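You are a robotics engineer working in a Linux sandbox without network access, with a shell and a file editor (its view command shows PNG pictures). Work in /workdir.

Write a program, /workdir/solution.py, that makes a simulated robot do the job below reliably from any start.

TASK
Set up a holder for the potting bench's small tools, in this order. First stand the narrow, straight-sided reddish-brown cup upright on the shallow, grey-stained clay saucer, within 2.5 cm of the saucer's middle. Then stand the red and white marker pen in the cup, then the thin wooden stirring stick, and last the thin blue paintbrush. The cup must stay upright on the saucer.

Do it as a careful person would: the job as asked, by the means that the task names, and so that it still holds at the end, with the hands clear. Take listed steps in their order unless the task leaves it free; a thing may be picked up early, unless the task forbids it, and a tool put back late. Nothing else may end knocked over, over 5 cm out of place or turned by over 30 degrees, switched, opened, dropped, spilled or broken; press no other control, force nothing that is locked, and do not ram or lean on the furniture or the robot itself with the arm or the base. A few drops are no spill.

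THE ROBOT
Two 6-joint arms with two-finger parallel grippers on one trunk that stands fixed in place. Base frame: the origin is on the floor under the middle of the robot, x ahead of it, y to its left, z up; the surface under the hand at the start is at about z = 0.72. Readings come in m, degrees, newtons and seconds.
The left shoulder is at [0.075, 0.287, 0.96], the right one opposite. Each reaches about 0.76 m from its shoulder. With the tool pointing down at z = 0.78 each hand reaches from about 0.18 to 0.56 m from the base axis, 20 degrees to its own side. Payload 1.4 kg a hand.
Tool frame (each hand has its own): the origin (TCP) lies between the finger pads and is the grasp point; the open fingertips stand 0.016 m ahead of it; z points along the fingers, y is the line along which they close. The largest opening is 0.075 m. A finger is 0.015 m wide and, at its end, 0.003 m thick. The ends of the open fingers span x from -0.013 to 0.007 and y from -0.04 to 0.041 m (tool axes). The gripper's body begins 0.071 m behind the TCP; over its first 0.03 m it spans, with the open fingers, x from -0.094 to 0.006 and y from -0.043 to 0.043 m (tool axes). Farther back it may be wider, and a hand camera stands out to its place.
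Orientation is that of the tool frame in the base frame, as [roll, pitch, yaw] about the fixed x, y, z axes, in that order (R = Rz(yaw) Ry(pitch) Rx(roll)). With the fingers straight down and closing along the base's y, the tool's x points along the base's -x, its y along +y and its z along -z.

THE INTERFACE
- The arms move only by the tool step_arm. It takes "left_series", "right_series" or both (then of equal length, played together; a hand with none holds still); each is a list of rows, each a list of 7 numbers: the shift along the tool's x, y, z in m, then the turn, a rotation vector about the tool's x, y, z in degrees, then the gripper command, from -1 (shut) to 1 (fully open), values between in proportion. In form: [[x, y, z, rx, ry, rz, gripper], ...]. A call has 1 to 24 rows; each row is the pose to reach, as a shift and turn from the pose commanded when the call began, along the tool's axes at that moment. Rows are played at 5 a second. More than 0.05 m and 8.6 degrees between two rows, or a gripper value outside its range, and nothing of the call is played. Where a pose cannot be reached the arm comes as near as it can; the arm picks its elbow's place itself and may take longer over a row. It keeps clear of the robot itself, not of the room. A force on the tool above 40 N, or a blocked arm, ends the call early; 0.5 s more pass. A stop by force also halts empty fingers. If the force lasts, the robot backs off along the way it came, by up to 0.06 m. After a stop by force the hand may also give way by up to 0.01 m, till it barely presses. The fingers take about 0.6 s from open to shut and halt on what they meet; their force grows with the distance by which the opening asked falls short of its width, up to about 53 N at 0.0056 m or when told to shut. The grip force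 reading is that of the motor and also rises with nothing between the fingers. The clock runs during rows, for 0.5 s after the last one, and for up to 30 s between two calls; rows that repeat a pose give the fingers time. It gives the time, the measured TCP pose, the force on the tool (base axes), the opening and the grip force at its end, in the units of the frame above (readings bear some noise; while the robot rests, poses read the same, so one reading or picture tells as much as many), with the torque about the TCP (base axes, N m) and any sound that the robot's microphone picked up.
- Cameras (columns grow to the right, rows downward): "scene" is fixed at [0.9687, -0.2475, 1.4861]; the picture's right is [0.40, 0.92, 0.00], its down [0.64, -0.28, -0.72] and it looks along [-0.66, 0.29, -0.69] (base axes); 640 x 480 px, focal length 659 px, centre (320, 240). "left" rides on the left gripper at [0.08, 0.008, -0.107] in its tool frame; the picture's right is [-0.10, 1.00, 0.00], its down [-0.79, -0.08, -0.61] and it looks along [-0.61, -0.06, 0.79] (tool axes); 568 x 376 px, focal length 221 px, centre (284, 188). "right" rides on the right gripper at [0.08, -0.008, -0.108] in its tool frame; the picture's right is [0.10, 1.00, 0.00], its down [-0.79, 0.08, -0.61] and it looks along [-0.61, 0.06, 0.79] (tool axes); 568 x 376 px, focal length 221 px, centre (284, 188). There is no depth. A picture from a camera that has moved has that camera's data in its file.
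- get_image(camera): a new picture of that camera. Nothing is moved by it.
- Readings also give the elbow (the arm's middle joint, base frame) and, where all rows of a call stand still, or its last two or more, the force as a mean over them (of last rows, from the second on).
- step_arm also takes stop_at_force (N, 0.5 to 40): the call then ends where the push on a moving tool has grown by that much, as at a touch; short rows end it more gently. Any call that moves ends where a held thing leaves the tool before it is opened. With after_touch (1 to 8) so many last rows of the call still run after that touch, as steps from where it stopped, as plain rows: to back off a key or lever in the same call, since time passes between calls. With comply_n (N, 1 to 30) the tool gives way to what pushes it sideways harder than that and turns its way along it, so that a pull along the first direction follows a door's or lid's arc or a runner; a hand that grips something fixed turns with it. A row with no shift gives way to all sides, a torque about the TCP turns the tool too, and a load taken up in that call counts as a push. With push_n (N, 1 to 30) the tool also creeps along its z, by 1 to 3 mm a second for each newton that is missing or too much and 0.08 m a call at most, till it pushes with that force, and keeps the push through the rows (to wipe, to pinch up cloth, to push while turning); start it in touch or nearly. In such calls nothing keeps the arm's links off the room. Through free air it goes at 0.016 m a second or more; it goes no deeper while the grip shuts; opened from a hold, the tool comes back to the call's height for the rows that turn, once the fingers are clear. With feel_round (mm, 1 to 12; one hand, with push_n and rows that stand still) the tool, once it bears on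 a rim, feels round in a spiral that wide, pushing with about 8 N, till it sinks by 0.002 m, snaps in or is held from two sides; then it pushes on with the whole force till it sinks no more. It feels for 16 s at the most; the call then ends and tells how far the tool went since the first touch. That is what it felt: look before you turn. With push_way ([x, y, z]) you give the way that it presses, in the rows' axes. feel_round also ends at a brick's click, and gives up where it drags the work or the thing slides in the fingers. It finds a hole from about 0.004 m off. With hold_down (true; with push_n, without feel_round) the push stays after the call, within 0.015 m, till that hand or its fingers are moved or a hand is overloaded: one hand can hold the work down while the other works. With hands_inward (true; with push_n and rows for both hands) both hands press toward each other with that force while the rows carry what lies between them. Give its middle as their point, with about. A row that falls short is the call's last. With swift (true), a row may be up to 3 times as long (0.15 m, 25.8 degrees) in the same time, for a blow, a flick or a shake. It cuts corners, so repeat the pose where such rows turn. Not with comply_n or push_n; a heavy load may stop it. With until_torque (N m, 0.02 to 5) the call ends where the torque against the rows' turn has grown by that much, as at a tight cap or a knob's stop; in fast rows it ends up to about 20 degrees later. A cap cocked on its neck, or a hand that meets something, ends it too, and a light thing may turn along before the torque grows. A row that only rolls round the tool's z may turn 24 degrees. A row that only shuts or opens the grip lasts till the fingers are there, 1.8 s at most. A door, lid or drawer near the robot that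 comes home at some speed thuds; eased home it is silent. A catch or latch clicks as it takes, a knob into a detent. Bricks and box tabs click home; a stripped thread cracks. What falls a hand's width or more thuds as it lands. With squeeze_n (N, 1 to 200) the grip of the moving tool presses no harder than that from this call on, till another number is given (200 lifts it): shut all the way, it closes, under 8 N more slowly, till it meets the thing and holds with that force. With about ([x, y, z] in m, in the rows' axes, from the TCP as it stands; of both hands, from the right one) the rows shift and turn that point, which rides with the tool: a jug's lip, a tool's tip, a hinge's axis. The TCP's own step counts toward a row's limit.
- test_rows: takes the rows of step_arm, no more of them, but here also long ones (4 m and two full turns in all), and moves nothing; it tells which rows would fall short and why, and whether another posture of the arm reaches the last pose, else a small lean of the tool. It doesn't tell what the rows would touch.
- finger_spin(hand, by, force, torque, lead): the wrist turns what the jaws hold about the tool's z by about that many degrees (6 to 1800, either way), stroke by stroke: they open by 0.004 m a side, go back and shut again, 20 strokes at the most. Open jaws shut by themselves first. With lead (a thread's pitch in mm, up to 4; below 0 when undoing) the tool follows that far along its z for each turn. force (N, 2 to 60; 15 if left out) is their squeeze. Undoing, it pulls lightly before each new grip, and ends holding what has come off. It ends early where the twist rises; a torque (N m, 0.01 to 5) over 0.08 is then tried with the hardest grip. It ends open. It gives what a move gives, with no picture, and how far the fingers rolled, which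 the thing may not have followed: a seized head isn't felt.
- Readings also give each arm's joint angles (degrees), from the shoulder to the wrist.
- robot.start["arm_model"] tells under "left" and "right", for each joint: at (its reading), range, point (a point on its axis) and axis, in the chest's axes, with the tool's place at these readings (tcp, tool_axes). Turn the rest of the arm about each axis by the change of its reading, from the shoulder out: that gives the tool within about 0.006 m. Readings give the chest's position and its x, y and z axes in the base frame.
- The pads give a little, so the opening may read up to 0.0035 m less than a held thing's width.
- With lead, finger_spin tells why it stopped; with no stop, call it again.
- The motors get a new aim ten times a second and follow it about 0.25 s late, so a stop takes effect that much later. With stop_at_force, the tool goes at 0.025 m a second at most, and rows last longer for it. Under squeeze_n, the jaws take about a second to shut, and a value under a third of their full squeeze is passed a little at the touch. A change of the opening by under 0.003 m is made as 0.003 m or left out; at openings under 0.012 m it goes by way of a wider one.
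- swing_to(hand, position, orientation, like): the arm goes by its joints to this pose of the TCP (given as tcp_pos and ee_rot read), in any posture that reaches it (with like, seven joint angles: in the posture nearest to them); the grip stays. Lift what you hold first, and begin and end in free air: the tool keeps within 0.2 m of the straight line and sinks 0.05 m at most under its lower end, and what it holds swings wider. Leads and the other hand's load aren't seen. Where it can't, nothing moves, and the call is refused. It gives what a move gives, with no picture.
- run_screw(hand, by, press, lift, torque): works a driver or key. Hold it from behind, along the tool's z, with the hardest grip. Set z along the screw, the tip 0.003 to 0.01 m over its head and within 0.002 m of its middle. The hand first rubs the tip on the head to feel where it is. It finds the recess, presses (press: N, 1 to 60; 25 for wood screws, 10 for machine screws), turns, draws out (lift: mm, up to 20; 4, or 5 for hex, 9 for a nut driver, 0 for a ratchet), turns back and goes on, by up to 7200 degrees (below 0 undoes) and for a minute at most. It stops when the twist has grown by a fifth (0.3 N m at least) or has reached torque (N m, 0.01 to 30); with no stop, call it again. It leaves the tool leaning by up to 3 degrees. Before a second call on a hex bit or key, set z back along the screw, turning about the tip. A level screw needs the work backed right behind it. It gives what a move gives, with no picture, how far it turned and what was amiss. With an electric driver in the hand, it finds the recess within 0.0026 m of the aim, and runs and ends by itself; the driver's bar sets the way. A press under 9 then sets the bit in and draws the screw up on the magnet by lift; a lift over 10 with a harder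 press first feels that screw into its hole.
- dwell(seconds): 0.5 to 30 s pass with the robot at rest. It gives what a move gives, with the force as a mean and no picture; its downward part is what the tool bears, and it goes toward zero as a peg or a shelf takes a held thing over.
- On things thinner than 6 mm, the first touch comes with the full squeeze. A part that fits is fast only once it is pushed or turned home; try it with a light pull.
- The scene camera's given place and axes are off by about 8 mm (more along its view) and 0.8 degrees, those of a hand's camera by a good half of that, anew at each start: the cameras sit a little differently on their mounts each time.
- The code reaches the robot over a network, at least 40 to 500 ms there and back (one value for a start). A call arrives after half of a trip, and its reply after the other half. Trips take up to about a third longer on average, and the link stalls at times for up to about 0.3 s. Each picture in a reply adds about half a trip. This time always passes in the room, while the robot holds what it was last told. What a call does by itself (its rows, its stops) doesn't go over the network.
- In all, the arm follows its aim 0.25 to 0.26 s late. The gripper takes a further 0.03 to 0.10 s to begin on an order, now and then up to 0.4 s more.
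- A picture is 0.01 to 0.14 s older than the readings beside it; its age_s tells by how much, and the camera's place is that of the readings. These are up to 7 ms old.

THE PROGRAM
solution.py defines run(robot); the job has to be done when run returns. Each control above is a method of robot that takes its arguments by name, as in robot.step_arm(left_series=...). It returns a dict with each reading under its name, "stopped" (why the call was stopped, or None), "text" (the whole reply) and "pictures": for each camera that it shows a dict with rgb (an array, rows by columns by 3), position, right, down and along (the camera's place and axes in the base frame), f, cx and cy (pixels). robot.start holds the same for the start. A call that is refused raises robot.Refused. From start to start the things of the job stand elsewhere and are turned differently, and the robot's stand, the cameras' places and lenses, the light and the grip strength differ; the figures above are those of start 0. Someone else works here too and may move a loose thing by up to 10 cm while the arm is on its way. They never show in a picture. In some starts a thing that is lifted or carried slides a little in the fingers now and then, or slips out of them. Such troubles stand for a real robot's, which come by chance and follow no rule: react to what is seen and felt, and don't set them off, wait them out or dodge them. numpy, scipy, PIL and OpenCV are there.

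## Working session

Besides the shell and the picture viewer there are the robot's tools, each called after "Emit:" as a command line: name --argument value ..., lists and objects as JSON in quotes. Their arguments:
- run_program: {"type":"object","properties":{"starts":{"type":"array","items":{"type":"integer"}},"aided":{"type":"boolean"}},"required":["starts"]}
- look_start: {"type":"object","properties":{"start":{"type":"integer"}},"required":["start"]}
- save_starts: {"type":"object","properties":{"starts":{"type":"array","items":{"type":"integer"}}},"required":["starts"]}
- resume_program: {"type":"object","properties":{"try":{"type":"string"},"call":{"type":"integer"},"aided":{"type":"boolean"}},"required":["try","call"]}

Start 0 reads:
time: 0.0
left_tcp_pos: [0.2609, 0.078, 0.9915]
left_ee_rot: [-179.7, -0.1, 179.9]
left_wrist_force: [0.2, -0.9, -0.4]
left_torque: [-0.06, 0.05, 0.02]
left_grip_width: 0.0749
left_grasp_force: 0.0
left_joint angles: [42.1, 12.7, 0.0, 87.8, 79.3, 89.7, 42.0]
left_elbow: [0.118, 0.2481, 1.2181]
right_tcp_pos: [0.2453, -0.4824, 1.0142]
right_ee_rot: [-179.4, -0.1, 179.9]
right_wrist_force: [-0.2, -0.8, -0.1]
right_torque: [-0.04, 0.0, -0.04]
right_grip_width: 0.0749
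right_grasp_force: 0.1
right_joint angles: [-38.3, 4.6, 0.0, 92.0, 83.1, 90.5, -38.2]
right_elbow: [0.093, -0.3259, 1.223]
chest position: [0.0001, 0.0002, 0.96]
chest axes: [[1.0, 0.0002, 0.0], [-0.0002, 1.0, 0.0], [0.0, 0.0, 1.0]]
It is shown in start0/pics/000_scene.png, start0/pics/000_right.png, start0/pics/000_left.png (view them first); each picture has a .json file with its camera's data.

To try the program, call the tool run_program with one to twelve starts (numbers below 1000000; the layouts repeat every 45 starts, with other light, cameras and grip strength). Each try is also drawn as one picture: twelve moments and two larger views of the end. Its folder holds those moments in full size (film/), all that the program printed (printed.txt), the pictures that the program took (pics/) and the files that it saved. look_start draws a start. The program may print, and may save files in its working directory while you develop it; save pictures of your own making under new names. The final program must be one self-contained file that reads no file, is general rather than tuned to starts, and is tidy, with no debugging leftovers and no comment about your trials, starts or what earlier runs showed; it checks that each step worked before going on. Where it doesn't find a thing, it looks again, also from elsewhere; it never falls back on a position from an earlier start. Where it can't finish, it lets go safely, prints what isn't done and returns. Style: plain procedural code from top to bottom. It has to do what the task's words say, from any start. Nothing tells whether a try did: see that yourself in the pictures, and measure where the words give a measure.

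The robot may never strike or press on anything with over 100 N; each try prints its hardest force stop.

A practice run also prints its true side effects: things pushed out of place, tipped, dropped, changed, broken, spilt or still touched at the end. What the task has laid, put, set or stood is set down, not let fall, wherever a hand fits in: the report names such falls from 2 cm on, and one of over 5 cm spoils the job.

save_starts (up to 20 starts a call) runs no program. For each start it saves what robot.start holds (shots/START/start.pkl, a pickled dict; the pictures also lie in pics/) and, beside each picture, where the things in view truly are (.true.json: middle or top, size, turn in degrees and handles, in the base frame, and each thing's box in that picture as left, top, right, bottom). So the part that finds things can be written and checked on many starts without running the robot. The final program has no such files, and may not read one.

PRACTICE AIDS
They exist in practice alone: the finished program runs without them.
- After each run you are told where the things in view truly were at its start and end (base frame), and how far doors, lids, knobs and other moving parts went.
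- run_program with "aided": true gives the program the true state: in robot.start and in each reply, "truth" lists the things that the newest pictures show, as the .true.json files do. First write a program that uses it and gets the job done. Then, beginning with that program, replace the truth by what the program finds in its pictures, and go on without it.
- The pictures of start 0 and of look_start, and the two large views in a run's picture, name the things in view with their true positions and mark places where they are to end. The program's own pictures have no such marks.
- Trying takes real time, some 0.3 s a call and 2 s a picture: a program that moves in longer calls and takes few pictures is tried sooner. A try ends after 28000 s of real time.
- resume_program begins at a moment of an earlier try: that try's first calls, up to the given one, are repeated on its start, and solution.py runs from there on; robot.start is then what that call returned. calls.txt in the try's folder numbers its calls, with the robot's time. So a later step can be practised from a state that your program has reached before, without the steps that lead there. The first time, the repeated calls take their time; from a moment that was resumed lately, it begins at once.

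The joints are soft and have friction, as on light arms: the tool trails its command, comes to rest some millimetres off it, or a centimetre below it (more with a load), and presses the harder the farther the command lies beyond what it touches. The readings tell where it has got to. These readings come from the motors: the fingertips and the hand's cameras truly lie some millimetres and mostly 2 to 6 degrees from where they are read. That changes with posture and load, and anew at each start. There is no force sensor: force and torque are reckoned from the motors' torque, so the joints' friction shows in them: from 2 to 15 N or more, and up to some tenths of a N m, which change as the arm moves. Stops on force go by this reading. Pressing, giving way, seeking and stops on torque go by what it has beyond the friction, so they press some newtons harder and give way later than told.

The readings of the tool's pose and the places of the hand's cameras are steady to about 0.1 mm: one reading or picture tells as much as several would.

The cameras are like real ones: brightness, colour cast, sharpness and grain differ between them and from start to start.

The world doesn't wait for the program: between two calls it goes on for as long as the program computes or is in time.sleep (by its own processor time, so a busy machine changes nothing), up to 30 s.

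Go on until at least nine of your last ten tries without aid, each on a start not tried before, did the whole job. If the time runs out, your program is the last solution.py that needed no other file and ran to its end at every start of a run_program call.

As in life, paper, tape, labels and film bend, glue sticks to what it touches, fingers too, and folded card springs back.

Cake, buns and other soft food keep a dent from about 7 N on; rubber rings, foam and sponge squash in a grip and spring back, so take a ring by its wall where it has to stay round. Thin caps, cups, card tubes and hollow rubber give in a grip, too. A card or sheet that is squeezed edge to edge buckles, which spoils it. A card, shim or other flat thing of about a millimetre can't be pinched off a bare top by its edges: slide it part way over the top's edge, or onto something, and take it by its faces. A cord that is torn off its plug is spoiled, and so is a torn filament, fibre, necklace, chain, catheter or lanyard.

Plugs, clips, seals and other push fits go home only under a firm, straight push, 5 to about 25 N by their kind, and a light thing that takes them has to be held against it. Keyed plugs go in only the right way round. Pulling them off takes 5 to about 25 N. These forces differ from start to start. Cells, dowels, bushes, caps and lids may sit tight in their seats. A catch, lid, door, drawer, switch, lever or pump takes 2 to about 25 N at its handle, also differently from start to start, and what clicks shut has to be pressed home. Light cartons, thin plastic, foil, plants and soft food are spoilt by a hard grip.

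```bash
cd /workdir; ls -laR . | head -50; cat start0/pics/*.json; nproc; python3 -V; pip list 2>/dev/null
```

```text
.:
total 16
drwxr-xr-x  4 agent agent 4096 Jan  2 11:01 .
drwxr-xr-x 22 root  root  4096 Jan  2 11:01 ..
drwxr-xr-x  2 agent agent 4096 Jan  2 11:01 pics
drwxr-xr-x  3 agent agent 4096 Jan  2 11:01 start0

./pics:
total 8
drwxr-xr-x 2 agent agent 4096 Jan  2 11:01 .
drwxr-xr-x 4 agent agent 4096 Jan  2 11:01 ..

./start0:
total 12
drwxr-xr-x 3 agent agent 4096 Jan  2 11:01 .
drwxr-xr-x 4 agent agent 4096 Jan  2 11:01 ..
drwxr-xr-x 2 agent agent 4096 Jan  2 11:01 pics

./start0/pics:
total 1296
drwxr-xr-x 2 agent agent   4096 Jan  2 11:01 .
drwxr-xr-x 3 agent agent   4096 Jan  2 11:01 ..
-rw-r--r-- 1 agent agent    199 Jan  1  1970 000_left.json
-rw-r--r-- 1 agent agent 381164 Jan  1  1970 000_left.png
-rw-r--r-- 1 agent agent    195 Jan  1  1970 000_right.json
-rw-r--r-- 1 agent agent 363095 Jan  1  1970 000_right.png
-rw-r--r-- 1 agent agent    195 Jan  1  1970 000_scene.json
-rw-r--r-- 1 agent agent 554273 Jan  1  1970 000_scene.png
{"position": [0.1801, 0.0869, 1.0987], "right": [0.0967, 0.9953, -0.0052], "down": [0.7873, -0.0734, 0.6123], "along": [0.609, -0.0632, -0.7906], "f": 221.0, "cx": 284.0, "cy": 188.0, "age_s": 0.033}{"position": [0.1659, -0.49, 1.1229], "right": [-0.0988, 0.9951, -0.0095], "down": [0.787, 0.084, 0.6112], "along": [0.609, 0.0529, -0.7914], "f": 221.0, "cx": 284.0, "cy": 188.0, "age_s": 0.029}{"position": [0.9687, -0.2475, 1.4861], "right": [0.3972, 0.9177, 0.0], "down": [0.6377, -0.276, -0.7191], "along": [-0.66, 0.2856, -0.6949], "f": 659.4, "cx": 320.0, "cy": 240.0, "age_s": 0.046}2
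Python 3.13.15
```

View /workdir/start0/pics/000_scene.png

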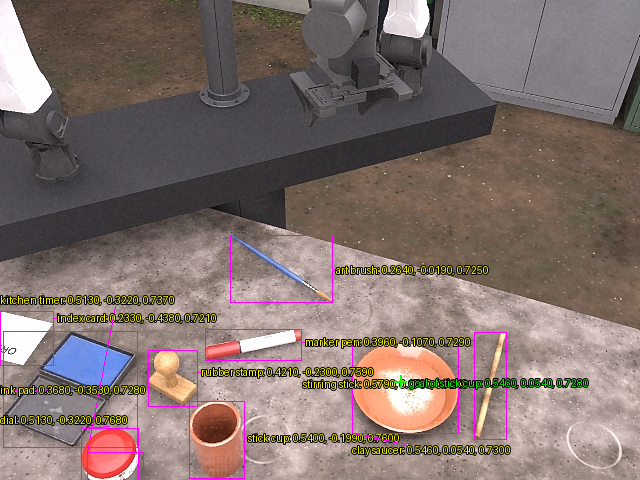

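View /workdir/start0/pics/000_left.png

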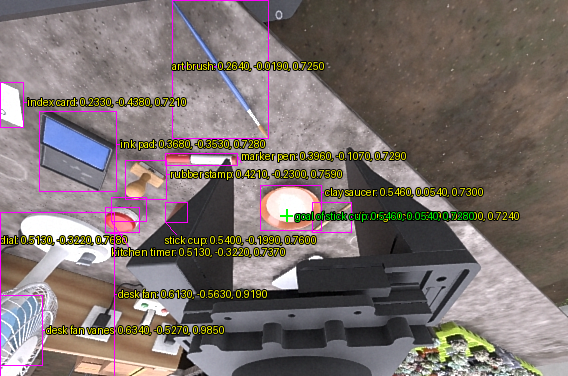

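View /workdir/start0/pics/000_right.png

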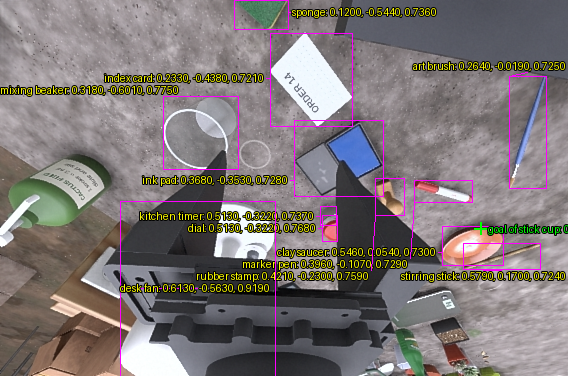

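Emit:
save_starts --starts '[0,1,2,3,4,5,6,7,8,9,10,11,12,13,14,15,16,17,18,19]'

```text
shots/0: start.pkl, pics/000_scene.true.json, pics/000_right.true.json, pics/000_left.true.json
shots/1: start.pkl, pics/000_scene.true.json, pics/000_right.true.json, pics/000_left.true.json
shots/2: start.pkl, pics/000_scene.true.json, pics/000_right.true.json, pics/000_left.true.json
shots/3: start.pkl, pics/000_scene.true.json, pics/000_right.true.json, pics/000_left.true.json
shots/4: start.pkl, pics/000_scene.true.json, pics/000_right.true.json, pics/000_left.true.json
shots/5: start.pkl, pics/000_scene.true.json, pics/000_right.true.json, pics/000_left.true.json
shots/6: start.pkl, pics/000_scene.true.json, pics/000_right.true.json, pics/000_left.true.json
shots/7: start.pkl, pics/000_scene.true.json, pics/000_right.true.json, pics/000_left.true.json
shots/8: start.pkl, pics/000_scene.true.json, pics/000_right.true.json, pics/000_left.true.json
shots/9: start.pkl, pics/000_scene.true.json, pics/000_right.true.json, pics/000_left.true.json
shots/10: start.pkl, pics/000_scene.true.json, pics/000_right.true.json, pics/000_left.true.json
shots/11: start.pkl, pics/000_scene.true.json, pics/000_right.true.json, pics/000_left.true.json
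shots/12: start.pkl, pics/000_scene.true.json, pics/000_right.true.json, pics/000_left.true.json
shots/13: start.pkl, pics/000_scene.true.json, pics/000_right.true.json, pics/000_left.true.json
shots/14: start.pkl, pics/000_scene.true.json, pics/000_right.true.json, pics/000_left.true.json
shots/15: start.pkl, pics/000_scene.true.json, pics/000_right.true.json, pics/000_left.true.json
shots/16: start.pkl, pics/000_scene.true.json, pics/000_right.true.json, pics/000_left.true.json
shots/17: start.pkl, pics/000_scene.true.json, pics/000_right.true.json, pics/000_left.true.json
shots/18: start.pkl, pics/000_scene.true.json, pics/000_right.true.json, pics/000_left.true.json
shots/19: start.pkl, pics/000_scene.true.json, pics/000_right.true.json, pics/000_left.true.json
```

```bash
cd /workdir; ls -R shots | head -40; python3 -c "
import numpy, scipy, cv2, PIL
print(numpy.__version__, scipy.__version__, cv2.__version__, PIL.__version__)
"; python3 -c "import torch" ; python3 -c "import sklearn"; python3 -c "import matplotlib"; free -g; which gcc g++ cc
```

```text
shots:
0
1
10
11
12
13
14
15
16
17
18
19
2
3
4
5
6
7
8
9

shots/0:
pics
start.pkl

shots/0/pics:
000_left.json
000_left.png
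000_left.true.json
000_right.json
000_right.png
000_right.true.json
000_scene.json
000_scene.png
000_scene.true.json

shots/1:
pics
start.pkl
2.3.5 1.16.1 4.12.0 12.3.0
               total        used        free      shared  buff/cache   available
Mem:               3           0           3           0           0           3
Swap:              0           0           0Traceback (most recent call last):
  File "<string>", line 1, in <module>
    import torch
ModuleNotFoundError: No module named 'torch'
Traceback (most recent call last):
  File "<string>", line 1, in <module>
    import sklearn
ModuleNotFoundError: No module named 'sklearn'
Traceback (most recent call last):
  File "<string>", line 1, in <module>
    import matplotlib
ModuleNotFoundError: No module named 'matplotlib'
which: no gcc in (/usr/local/sbin:/usr/local/bin:/usr/sbin:/usr/bin:/sbin:/bin)
which: no g++ in (/usr/local/sbin:/usr/local/bin:/usr/sbin:/usr/bin:/sbin:/bin)
which: no cc in (/usr/local/sbin:/usr/local/bin:/usr/sbin:/usr/bin:/sbin:/bin)
```

Emit:
save_starts --starts '[20,21,22,23,24,25,26,27,28,29,30,31,32,33,34,35,36,37,38,39]'

```text
shots/20: start.pkl, pics/000_scene.true.json, pics/000_right.true.json, pics/000_left.true.json
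shots/21: start.pkl, pics/000_scene.true.json, pics/000_right.true.json, pics/000_left.true.json
shots/22: start.pkl, pics/000_scene.true.json, pics/000_right.true.json, pics/000_left.true.json
shots/23: start.pkl, pics/000_scene.true.json, pics/000_right.true.json, pics/000_left.true.json
shots/24: start.pkl, pics/000_scene.true.json, pics/000_right.true.json, pics/000_left.true.json
shots/25: start.pkl, pics/000_scene.true.json, pics/000_right.true.json, pics/000_left.true.json
shots/26: start.pkl, pics/000_scene.true.json, pics/000_right.true.json, pics/000_left.true.json
shots/27: start.pkl, pics/000_scene.true.json, pics/000_right.true.json, pics/000_left.true.json
shots/28: start.pkl, pics/000_scene.true.json, pics/000_right.true.json, pics/000_left.true.json
shots/29: start.pkl, pics/000_scene.true.json, pics/000_right.true.json, pics/000_left.true.json
shots/30: start.pkl, pics/000_scene.true.json, pics/000_right.true.json, pics/000_left.true.json
shots/31: start.pkl, pics/000_scene.true.json, pics/000_right.true.json, pics/000_left.true.json
shots/32: start.pkl, pics/000_scene.true.json, pics/000_right.true.json, pics/000_left.true.json
shots/33: start.pkl, pics/000_scene.true.json, pics/000_right.true.json, pics/000_left.true.json
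shots/34: start.pkl, pics/000_scene.true.json, pics/000_right.true.json, pics/000_left.true.json
shots/35: start.pkl, pics/000_scene.true.json, pics/000_right.true.json, pics/000_left.true.json
shots/36: start.pkl, pics/000_scene.true.json, pics/000_right.true.json, pics/000_left.true.json
shots/37: start.pkl, pics/000_scene.true.json, pics/000_right.true.json, pics/000_left.true.json
shots/38: start.pkl, pics/000_scene.true.json, pics/000_right.true.json, pics/000_left.true.json
shots/39: start.pkl, pics/000_scene.true.json, pics/000_right.true.json, pics/000_left.true.json
```

Emit:
save_starts --starts '[40,41,42,43,44,45,46,47,48,49,50,51,52,53,54,55,56,57,58,59]'

```text
shots/40: start.pkl, pics/000_scene.true.json, pics/000_right.true.json, pics/000_left.true.json
shots/41: start.pkl, pics/000_scene.true.json, pics/000_right.true.json, pics/000_left.true.json
shots/42: start.pkl, pics/000_scene.true.json, pics/000_right.true.json, pics/000_left.true.json
shots/43: start.pkl, pics/000_scene.true.json, pics/000_right.true.json, pics/000_left.true.json
shots/44: start.pkl, pics/000_scene.true.json, pics/000_right.true.json, pics/000_left.true.json
shots/45: start.pkl, pics/000_scene.true.json, pics/000_right.true.json, pics/000_left.true.json
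shots/46: start.pkl, pics/000_scene.true.json, pics/000_right.true.json, pics/000_left.true.json
shots/47: start.pkl, pics/000_scene.true.json, pics/000_right.true.json, pics/000_left.true.json
shots/48: start.pkl, pics/000_scene.true.json, pics/000_right.true.json, pics/000_left.true.json
shots/49: start.pkl, pics/000_scene.true.json, pics/000_right.true.json, pics/000_left.true.json
shots/50: start.pkl, pics/000_scene.true.json, pics/000_right.true.json, pics/000_left.true.json
shots/51: start.pkl, pics/000_scene.true.json, pics/000_right.true.json, pics/000_left.true.json
shots/52: start.pkl, pics/000_scene.true.json, pics/000_right.true.json, pics/000_left.true.json
shots/53: start.pkl, pics/000_scene.true.json, pics/000_right.true.json, pics/000_left.true.json
shots/54: start.pkl, pics/000_scene.true.json, pics/000_right.true.json, pics/000_left.true.json
shots/55: start.pkl, pics/000_scene.true.json, pics/000_right.true.json, pics/000_left.true.json
shots/56: start.pkl, pics/000_scene.true.json, pics/000_right.true.json, pics/000_left.true.json
shots/57: start.pkl, pics/000_scene.true.json, pics/000_right.true.json, pics/000_left.true.json
shots/58: start.pkl, pics/000_scene.true.json, pics/000_right.true.json, pics/000_left.true.json
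shots/59: start.pkl, pics/000_scene.true.json, pics/000_right.true.json, pics/000_left.true.json
```

```bash
cd /workdir; cat shots/0/pics/000_scene.true.json; echo; python3 -c "
import pickle
s=pickle.load(open('shots/0/start.pkl','rb'))
for k,v in s.items():
    if k=='pictures':
        for c,p in v.items(): print(c,{a:(b if a!='rgb' else b.shape) for a,b in p.items()})
    else: print(k,':',v)
"
```

```text
{"time_s": 0.0, "things": [{"name": "stick cup", "centre": [0.54, -0.199, 0.76], "size": [0.06, 0.058, 0.08], "yaw": -60.0, "tilt": 0, "foot_top_z": [0.72, 0.8], "box": [189, 401, 244, 478]}, {"name": "clay saucer", "centre": [0.546, 0.054, 0.73], "size": [0.14, 0.136, 0.02], "yaw": 152.0, "tilt": 0, "foot_top_z": [0.72, 0.74], "box": [352, 343, 458, 433]}, {"name": "marker pen", "centre": [0.396, -0.107, 0.729], "size": [0.135, 0.02, 0.018], "yaw": -98.0, "tilt": 0, "foot_top_z": [0.72, 0.738], "box": [205, 329, 301, 360]}, {"name": "stirring stick", "centre": [0.579, 0.17, 0.724], "size": [0.008, 0.008, 0.181], "yaw": -135.0, "tilt": 90, "foot_top_z": [0.72, 0.728], "box": [474, 332, 506, 439]}, {"name": "art brush", "centre": [0.264, -0.019, 0.725], "size": [0.225, 0.009, 0.01], "yaw": 25.0, "tilt": 0, "foot_top_z": [0.72, 0.73], "box": [230, 235, 332, 302]}, {"name": "mixing beaker", "centre": [0.318, -0.601, 0.775], "size": [0.092, 0.09, 0.11], "yaw": -135.0, "tilt": 0, "foot_top_z": [0.72, 0.83]}, {"name": "index card", "centre": [0.233, -0.438, 0.721], "size": [0.127, 0.076, 0.002], "yaw": -128.0, "tilt": 0, "foot_top_z": [0.72, 0.722], "box": [0, 311, 53, 365]}, {"name": "sponge", "centre": [0.12, -0.544, 0.736], "corners": [[0.126, -0.598, 0.723], [0.168, -0.519, 0.723], [0.115, -0.491, 0.737], [0.073, -0.57, 0.749]], "top_z": 0.752}, {"name": "ink pad",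 "centre": [0.368, -0.353, 0.728], "size": [0.11, 0.144, 0.016], "yaw": -135.0, "tilt": 0, "foot_top_z": [0.72, 0.736], "box": [3, 331, 137, 447]}, {"name": "desk fan vanes", "centre": [0.634, -0.527, 0.985], "moves": "turns", "axis": [-0.51, -0.86, 0.0], "pivot": [0.62, -0.55, 0.985], "now": 0.0, "shut_open": [0.0, 180.0]}, {"name": "dial", "centre": [0.513, -0.322, 0.768], "moves": "turns", "axis": [0.0, 0.0, -1.0], "pivot": [0.513, -0.322, 0.759], "now": 0.0, "shut_open": [0.0, 355.0], "box": [81, 428, 138, 480]}, {"name": "rubber stamp", "centre": [0.421, -0.23, 0.759], "size": [0.062, 0.032, 0.078], "yaw": -144.0, "tilt": 0, "foot_top_z": [0.72, 0.798], "handles": [[0.421, -0.23, 0.781]], "box": [148, 350, 197, 406]}, {"name": "kitchen timer", "centre": [0.513, -0.322, 0.737], "size": [0.062, 0.062, 0.034], "yaw": -135.0, "tilt": 0, "foot_top_z": [0.72, 0.754], "box": [87, 452, 143, 480]}, {"name": "desk fan", "centre": [0.613, -0.563, 0.919], "size": [0.268, 0.22, 0.399], "yaw": 149.0, "tilt": 0, "foot_top_z": [0.72, 1.119], "handles": [[0.615, -0.558, 0.857]]}]}
stopped : None
text : time: 0.0
left_tcp_pos: [0.2609, 0.078, 0.9915]
left_ee_rot: [-179.7, -0.1, 179.9]
left_wrist_force: [0.2, -0.9, -0.4]
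left_torque: [-0.06, 0.05, 0.02]
left_grip_width: 0.0749
left_grasp_force: 0.0
left_joint angles: [42.1, 12.7, 0.0, 87.8, 79.3, 89.7, 42.0]
left_elbow: [0.118, 0.2481, 1.2181]
right_tcp_pos: [0.2453, -0.4824, 1.0142]
right_ee_rot: [-179.4, -0.1, 179.9]
right_wrist_force: [-0.2, -0.8, -0.1]
right_torque: [-0.04, 0.0, -0.04]
right_grip_width: 0.0749
right_grasp_force: 0.1
right_joint angles: [-38.3, 4.6, 0.0, 92.0, 83.1, 90.5, -38.2]
right_elbow: [0.093, -0.3259, 1.223]
chest position: [0.0001, 0.0002, 0.96]
chest axes: [[1.0, 0.0002, 0.0], [-0.0002, 1.0, 0.0], [0.0, 0.0, 1.0]]
time : 0.0
left_tcp_pos : [0.2609, 0.078, 0.9915]
left_ee_rot : [-179.7, -0.1, 179.9]
left_wrist_force : [0.2, -0.9, -0.4]
left_torque : [-0.06, 0.05, 0.02]
left_grip_width : 0.0749
left_grasp_force : 0.0
left_joint angles : [42.1, 12.7, 0.0, 87.8, 79.3, 89.7, 42.0]
left_elbow : [0.118, 0.2481, 1.2181]
right_tcp_pos : [0.2453, -0.4824, 1.0142]
right_ee_rot : [-179.4, -0.1, 179.9]
right_wrist_force : [-0.2, -0.8, -0.1]
right_torque : [-0.04, 0.0, -0.04]
right_grip_width : 0.0749
right_grasp_force : 0.1
right_joint angles : [-38.3, 4.6, 0.0, 92.0, 83.1, 90.5, -38.2]
right_elbow : [0.093, -0.3259, 1.223]
chest position : [0.0001, 0.0002, 0.96]
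chest axes : [[1.0, 0.0002, 0.0], [-0.0002, 1.0, 0.0], [0.0, 0.0, 1.0]]
scene {'position': array([ 0.9687, -0.2475,  1.4861]), 'right': array([0.3972, 0.9177, 0.    ]), 'down': array([ 0.6377, -0.276 , -0.7191]), 'along': array([-0.66  ,  0.2856, -0.6949]), 'f': 659.4, 'cx': 320.0, 'cy': 240.0, 'age_s': 0.046, 'rgb': (480, 640, 3)}
right {'position': array([ 0.1659, -0.49  ,  1.1229]), 'right': array([-0.0988,  0.9951, -0.0095]), 'down': array([0.787 , 0.084 , 0.6112]), 'along': array([ 0.609 ,  0.0529, -0.7914]), 'f': 221.0, 'cx': 284.0, 'cy': 188.0, 'age_s': 0.029, 'rgb': (376, 568, 3)}
left {'position': array([0.1801, 0.0869, 1.0987]), 'right': array([ 0.0967,  0.9953, -0.0052]), 'down': array([ 0.7873, -0.0734,  0.6123]), 'along': array([ 0.609 , -0.0632, -0.7906]), 'f': 221.0, 'cx': 284.0, 'cy': 188.0, 'age_s': 0.033, 'rgb': (376, 568, 3)}
arm_model : {'left': {'at': [42.06, 12.73, 0.0, 87.8, 79.31, 89.69, 41.96], 'range': [[-148.0, 173.0], [-88.0, 118.0], [0.0, 0.0], [2.0, 175.0], [-88.0, 88.0], [2.0, 178.0], [-118.0, 118.0]], 'point': [[0.06, 0.3, -0.0409], [0.0748, 0.2866, 0.0], [0.0748, 0.2866, 0.0], [0.118, 0.2476, 0.2575], [0.305, 0.0789, 0.2717], [0.3345, 0.0523, 0.1978], [0.3051, 0.0786, 0.1624]], 'axis': [[0.0, 0.0, -1.0], [0.6699, 0.7424, 0.0], [0.0, 0.0, 0.0], [0.6699, 0.7424, 0.0], [0.6699, 0.7424, 0.0], [0.7424, -0.6699, 0.0026], [0.0016, 0.0057, 1.0]], 'slides': [False, False, False, False, False, False, False], 'tcp': [0.2609, 0.0779, 0.0315], 'tool_axes': [[-1.0, 0.0017, 0.0016], [0.0017, 1.0, -0.0057], [-0.0016, -0.0057, -1.0]]}, 'right': {'at': [-38.26, 4.64, 0.0, 91.99, 83.07, 90.52, -38.2], 'range': [[-148.0, 173.0], [-88.0, 118.0], [0.0, 0.0], [2.0, 175.0], [-88.0, 88.0], [2.0, 178.0], [-118.0, 118.0]], 'point': [[0.06, -0.3, -0.0409], [0.0757,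 -0.3124, 0.0], [0.0757, -0.3124, 0.0], [0.0925, -0.3256, 0.2631], [0.289, -0.4806, 0.2945], [0.3203, -0.5053, 0.2207], [0.2892, -0.4812, 0.1852]], 'axis': [[0.0, 0.0, 1.0], [0.6193, 0.7852, 0.0], [0.0, 0.0, 0.0], [0.6193, 0.7852, 0.0], [0.6193, 0.7852, 0.0], [-0.7852, 0.6193, -0.0053], [-0.0015, -0.0103, -0.9999]], 'slides': [False, False, False, False, False, False, False], 'tcp': [0.245, -0.4825, 0.0542], 'tool_axes': [[-1.0, 0.0012, 0.0014], [0.0012, 0.9999, -0.0103], [-0.0015, -0.0103, -0.9999]]}}
```

```bash
cd /workdir; mkdir -p tmp; cat > tools_sheet.py <<'E'
import sys, cv2, numpy as np
def sheet(paths, out, cols=3, scale=1.0, labels=None):
    ims=[]
    for i,p in enumerate(paths):
        im=cv2.imread(p) if isinstance(p,str) else p.copy()
        if scale!=1: im=cv2.resize(im,None,fx=scale,fy=scale,interpolation=cv2.INTER_AREA if scale<1 else cv2.INTER_CUBIC)
        if labels: cv2.putText(im,str(labels[i]),(4,18),0,0.6,(0,255,255),2)
        ims.append(im)
    h=max(i.shape[0] for i in ims); w=max(i.shape[1] for i in ims)
    rows=(len(ims)+cols-1)//cols
    S=np.zeros((rows*h,cols*w,3),np.uint8)
    for i,im in enumerate(ims):
        r,c=divmod(i,cols); S[r*h:r*h+im.shape[0],c*w:c*w+im.shape[1]]=im
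    cv2.imwrite(out,S)
if __name__=='__main__':
    for k in range(4):
        ids=list(range(k*12,k*12+12))
        sheet([f'shots/{i}/pics/000_scene.png' for i in ids],f'tmp/sheet{k}.png',4,0.75,ids)
E
python3 tools_sheet.py
python3 - <<'E'
import json,pickle
for i in range(60):
    T={}
    for c in ['scene','left','right']:
        for t in json.load(open(f'shots/{i}/pics/000_{c}.true.json'))['things']:
            T.setdefault(t['name'],t)
            if c=='scene' : T[t['name']]['sb']='box' in t
    s=pickle.load(open(f'shots/{i}/start.pkl','rb'))
    o=f'{i:2d} '
    for n in ['stick cup','clay saucer','marker pen','stirring stick','art brush']:
        t=T.get(n)
        o+= f"| {t['centre'][0]:.2f} {t['centre'][1]:5.2f} {t['yaw']:4.0f}{' ' if t.get('sb') else '*'}" if t else '| none '
    print(o, T['stick cup']['foot_top_z'], s['pictures']['scene']['position'].round(2), s['pictures']['scene']['f'])
E
```

```text
 0 | 0.54 -0.20  -60 | 0.55  0.05  152 | 0.40 -0.11  -98 | 0.58  0.17 -135 | 0.26 -0.02   25  [0.72, 0.8] [ 0.97 -0.25  1.49] 659.4
 1 | 0.60  0.20 -147 | 0.42 -0.08  -48 | 0.60 -0.13  173 | 0.33  0.08  -45 | 0.55 -0.28  111  [0.72, 0.8] [ 1.08 -0.29  1.47] 524.0
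 2 | 0.54 -0.17  -27 | 0.60 -0.01  -74 | 0.38 -0.19  134 | 0.61  0.14 -135 | 0.34  0.02 -112  [0.72, 0.8] [ 0.68 -0.54  1.58] 659.4
 3 | 0.62  0.00   -8 | 0.54  0.18  -44 | 0.43 -0.06  -15 | 0.61  0.21 -135 | 0.37  0.19   55  [0.72, 0.8] [ 0.9  -0.22  1.47] 631.0
 4 | 0.67 -0.11 -109 | 0.53  0.06   65 | 0.36 -0.07  147 | 0.58  0.17 -135 | 0.31  0.10   65  [0.72, 0.8] [0.98 0.16 1.45] 569.2
 5 | 0.64  0.01 -151 | 0.44  0.06   61 | 0.36 -0.21  -90 | 0.39  0.23  -90 | 0.27 -0.06 -101  [0.72, 0.8] [0.81 0.32 1.48] 568.2
 6 | 0.51 -0.21 -106 | 0.49  0.08   48 | 0.40 -0.07  137 | 0.54  0.14 -135 | 0.23 -0.09  -52  [0.72, 0.8] [ 0.83 -0.17  1.59] 613.6
 7 | 0.61 -0.28  179 | 0.52 -0.07  146 | 0.31 -0.28 -174 | 0.58  0.10 -135 | 0.39  0.02   27  [0.72, 0.8] [ 0.86 -0.42  1.53] 557.4
 8 | 0.67 -0.10   50 | 0.48  0.08  -52 | 0.36 -0.07  -76 | 0.54  0.14 -135 | 0.28 -0.13  -45  [0.72, 0.8] [0.67 0.48 1.42] 598.0
 9 | 0.63 -0.12  130 | 0.47 -0.03  179 | 0.32 -0.23 -119 | 0.58  0.17 -135 | 0.33  0.04   55  [0.72, 0.8] [0.95 0.11 1.48] 530.3
10 | 0.58 -0.25  -97 | 0.47 -0.03  -51 | 0.42 -0.22  133 | 0.54  0.14 -135 | 0.26 -0.03 -127  [0.72, 0.8] [ 1.05 -0.19  1.42] 659.4
11 | 0.48 -0.17  -84 | 0.49  0.01  122 | 0.23 -0.10   21 | 0.58  0.17 -135 | 0.41  0.10   39  [0.72, 0.8] [ 0.86 -0.41  1.52] 659.4
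12 | 0.69 -0.10  -17 | 0.53  0.17 -124 | 0.43 -0.12   23 | 0.61  0.20 -135 | 0.26 -0.00   96  [0.72, 0.8] [ 1.11 -0.01  1.38] 577.1
13 | 0.70 -0.01 -122 | 0.52  0.09 -139 | 0.34 -0.05 -123 | 0.61  0.21 -135 | 0.31  0.01 -133  [0.72, 0.8] [ 1.36 -0.08  1.62] 659.4
14 | 0.63 -0.18 -153 | 0.47 -0.01 -138 | 0.40 -0.15  -23 | 0.54  0.14 -135 | 0.24 -0.12   32  [0.72, 0.8] [ 0.93 -0.06  1.55] 581.3
15 | 0.65 -0.20  134 | 0.53  0.03  123 | 0.30 -0.23   55 | 0.58  0.17 -135 | 0.32 -0.01   56  [0.72, 0.8] [0.95 0.33 1.39] 556.3
16 | 0.71 -0.12 -137 | 0.54  0.06  -33 | 0.30 -0.11   88 | 0.58  0.17 -135 | 0.43 -0.01  -53  [0.72, 0.8] [0.99 0.12 1.51] 562.8
17 | 0.54  0.21  -22 | 0.53 -0.03  -54 | 0.63 -0.14 -111 | 0.33  0.09  -45 | 0.49 -0.26  -31  [0.72, 0.8] [ 1.35 -0.37  1.6 ] 659.4
18 | 0.53 -0.14  -58 | 0.50  0.10 -123 | 0.37 -0.14  -14 | 0.58  0.17 -135 | 0.30 -0.03 -140  [0.72, 0.8] [ 1.06 -0.13  1.4 ] 604.0
19 | 0.70 -0.03  -68 | 0.51 -0.05  -38 | 0.42 -0.17   12 | 0.61  0.14 -135 | 0.35 -0.00   53  [0.72, 0.8] [0.85 0.4  1.44] 585.5
20 | 0.71 -0.04   97 | 0.57  0.03   23 | 0.30 -0.13   61 | 0.58  0.17 -135 | 0.40 -0.01  121  [0.72, 0.8] [ 1.04 -0.4   1.36] 602.3
21 | 0.60 -0.26  179 | 0.50 -0.07   52 | 0.30 -0.28  -81 | 0.58  0.10 -135 | 0.27 -0.04   37  [0.72, 0.8] [1.   0.2  1.33] 552.6
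22 | 0.56 -0.10   76 | 0.50  0.07   37 | 0.35 -0.04   27 | 0.58  0.17 -135 | 0.31  0.03   54  [0.72, 0.8] [1.02 0.01 1.44] 598.8
23 | 0.70  0.03   31 | 0.50  0.02  122 | 0.39 -0.10 -124 | 0.61  0.21 -135 | 0.35  0.14   38  [0.72, 0.8] [0.72 0.49 1.52] 557.0
24 | 0.67 -0.01  122 | 0.55  0.08  121 | 0.43 -0.11   19 | 0.61  0.20 -135 | 0.34  0.01  104  [0.72, 0.8] [ 0.63 -0.86  1.79] 659.4
25 | 0.51 -0.20   17 | 0.53  0.01  143 | 0.26 -0.12   -6 | 0.54  0.14 -135 | 0.39  0.07 -132  [0.72, 0.8] [ 1.17 -0.44  1.68] 659.4
26 | 0.72 -0.15 -112 | 0.58  0.01  -21 | 0.43 -0.08 -123 | 0.61  0.14 -135 | 0.26 -0.08   64  [0.72, 0.8] [ 0.96 -0.54  1.41] 659.4
27 | 0.47 -0.15 -131 | 0.48  0.16  -41 | 0.38 -0.05  -94 | 0.58  0.17 -135 | 0.23  0.01   70  [0.72, 0.8] [ 0.76 -0.47  1.54] 659.4
28 | 0.62 -0.23   35 | 0.57 -0.01  -37 | 0.37 -0.16  -71 | 0.61  0.14 -135 | 0.33  0.02   31  [0.72, 0.8] [ 1.02 -0.29  1.38] 613.8
29 | 0.61 -0.09   61 | 0.56  0.10  133 | 0.40 -0.03 -116 | 0.61  0.20 -135 | 0.26  0.00 -103  [0.72, 0.8] [ 0.85 -0.42  1.53] 659.4
30 | 0.68 -0.15 -118 | 0.52  0.08 -145 | 0.47 -0.14  143 | 0.61  0.14 -135 | 0.33 -0.00  109  [0.72, 0.8] [0.94 0.38 1.42] 622.0
31 | 0.60 -0.17   16 | 0.48  0.03   34 | 0.24 -0.16 -114 | 0.58  0.17 -135 | 0.25  0.05 -122  [0.72, 0.8] [1.17 0.2  1.73] 659.4
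32 | 0.56 -0.20   92 | 0.45  0.14  161 | 0.39 -0.06  158 | 0.58  0.17 -135 | 0.27 -0.10  108  [0.72, 0.8] [0.68 0.5  1.46] 519.6
33 | 0.71 -0.13  100 | 0.52 -0.06  143 | 0.33 -0.24 -134 | 0.61  0.14 -135 | 0.28 -0.05  179  [0.72, 0.8] [ 0.91 -0.4   1.48] 603.2
34 | 0.70 -0.00   18 | 0.56  0.06  138 | 0.49 -0.10  -23 | 0.61  0.20 -135 | 0.41  0.17   85  [0.72, 0.8] [0.84 0.55 1.36] 593.9
35 | 0.61 -0.21 -151 | 0.53  0.04  -32 | 0.43 -0.07  128 | 0.61  0.20 -135 | 0.31  0.08   51  [0.72, 0.8] [ 0.95 -0.37  1.48] 597.7
36 | 0.61 -0.20  -57 | 0.54 -0.00  -61 | 0.39 -0.17   85 | 0.58  0.10 -135 | 0.36  0.01 -127  [0.72, 0.8] [1.02 0.01 1.38] 585.5
37 | 0.51 -0.55  115 | 0.46 -0.28  163 | 0.28 -0.37   66 | 0.58 -0.29  180 | 0.24 -0.15 -159  [0.72, 0.8] [ 0.82 -0.13  1.58] 641.1
38 | 0.67 -0.09   81 | 0.52  0.01 -172 | 0.49 -0.16  153 | 0.61  0.14 -135 | 0.28 -0.07   -1  [0.72, 0.8] [ 1.09 -0.06  1.38] 596.3
39 | 0.69 -0.12  -10 | 0.62  0.08  -46 | 0.35 -0.14   32 | 0.61  0.20 -135 | 0.43  0.01  153  [0.72, 0.8] [0.85 0.53 1.38] 551.3
40 | 0.62 -0.14   81 | 0.49 -0.01   81 | 0.33 -0.19  -86 | 0.61  0.21 -135 | 0.42  0.19   27  [0.72, 0.8] [ 0.88 -0.42  1.53] 626.3
41 | 0.68 -0.06  -31 | 0.49  0.12  111 | 0.31 -0.21  131 | 0.61  0.14 -135 | 0.37 -0.10  -12  [0.72, 0.8] [ 1.07 -0.3   1.32] 659.4
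42 | 0.69 -0.12   90 | 0.54  0.02  -50 | 0.43 -0.12 -117 | 0.61  0.14 -135 | 0.33  0.04 -132  [0.72, 0.8] [0.97 0.29 1.44] 618.3
43 | 0.64 -0.14 -136 | 0.54  0.08  -58 | 0.40 -0.07    0 | 0.61  0.20 -135 | 0.41  0.18 -145  [0.72, 0.8] [ 0.82 -0.35  1.58] 586.4
44 | 0.71 -0.14  -89 | 0.53  0.00  135 | 0.36 -0.22   35 | 0.61  0.14 -135 | 0.38 -0.03  128  [0.72, 0.8] [ 1.01 -0.46  1.35] 641.7
45 | 0.54 -0.20  -60 | 0.55  0.05  152 | 0.40 -0.11  -98 | 0.58  0.17 -135 | 0.26 -0.02   25  [0.72, 0.8] [1.19 0.26 1.74] 659.4
46 | 0.60  0.20 -147 | 0.42 -0.07  -47 | 0.60 -0.13  173 | 0.33  0.09  -45 | 0.55 -0.28  111  [0.72, 0.8] [ 0.92 -0.26  1.63] 521.9
47 | 0.54 -0.17  -27 | 0.60 -0.01  -74 | 0.38 -0.19  134 | 0.61  0.14 -135 | 0.34  0.02 -112  [0.72, 0.8] [1.13 0.45 1.68] 659.4
48 | 0.62  0.00   -8 | 0.54  0.18  -44 | 0.43 -0.06  -15 | 0.61  0.20 -135 | 0.37  0.19   55  [0.72, 0.8] [1.08 0.11 1.38] 587.3
49 | 0.67 -0.11 -109 | 0.53  0.06   65 | 0.36 -0.07  147 | 0.58  0.17 -135 | 0.31  0.10   65  [0.72, 0.8] [ 1.07 -0.04  1.36] 608.9
50 | 0.64  0.01 -151 | 0.44  0.06   61 | 0.36 -0.21  -90 | 0.39  0.23  -90 | 0.27 -0.06 -101  [0.72, 0.8] [ 0.84 -0.06  1.55] 496.0
51 | 0.51 -0.21 -106 | 0.49  0.08   48 | 0.40 -0.07  137 | 0.54  0.14 -135 | 0.23 -0.09  -52  [0.72, 0.8] [ 1.05 -0.09  1.34] 587.7
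52 | 0.61 -0.28  179 | 0.52 -0.07  146 | 0.30 -0.28 -174 | 0.58  0.10 -135 | 0.39  0.02   27  [0.72, 0.8] [1.01 0.1  1.41] 543.9
53 | 0.67 -0.10   50 | 0.48  0.08  -52 | 0.36 -0.07  -76 | 0.54  0.14 -135 | 0.28 -0.13  -45  [0.72, 0.8] [ 0.74 -0.45  1.55] 645.5
54 | 0.63 -0.12  130 | 0.47 -0.03  179 | 0.32 -0.23 -119 | 0.58  0.17 -135 | 0.33  0.04   55  [0.72, 0.8] [ 0.9  -0.21  1.53] 578.9
55 | 0.58 -0.25  -97 | 0.47 -0.03  -51 | 0.42 -0.22  133 | 0.54  0.14 -135 | 0.26 -0.03 -127  [0.72, 0.8] [ 1.03 -0.17  1.45] 656.4
56 | 0.48 -0.17  -84 | 0.49  0.01  122 | 0.23 -0.10   21 | 0.58  0.17 -135 | 0.41  0.10   39  [0.72, 0.8] [ 1.   -0.27  1.44] 586.2
57 | 0.69 -0.10  -17 | 0.53  0.17 -124 | 0.43 -0.12   23 | 0.61  0.21 -135 | 0.26 -0.00   96  [0.72, 0.8] [ 1.1  -0.2   1.42] 653.0
58 | 0.70 -0.01 -122 | 0.52  0.09 -139 | 0.34 -0.05 -123 | 0.61  0.21 -135 | 0.31  0.01 -133  [0.72, 0.8] [1.11 0.06 1.36] 603.5
59 | 0.63 -0.18 -153 | 0.47 -0.01 -138 | 0.40 -0.15  -23 | 0.54  0.14 -135 | 0.24 -0.12   31  [0.72, 0.8] [1.02 0.17 1.38] 607.6
```

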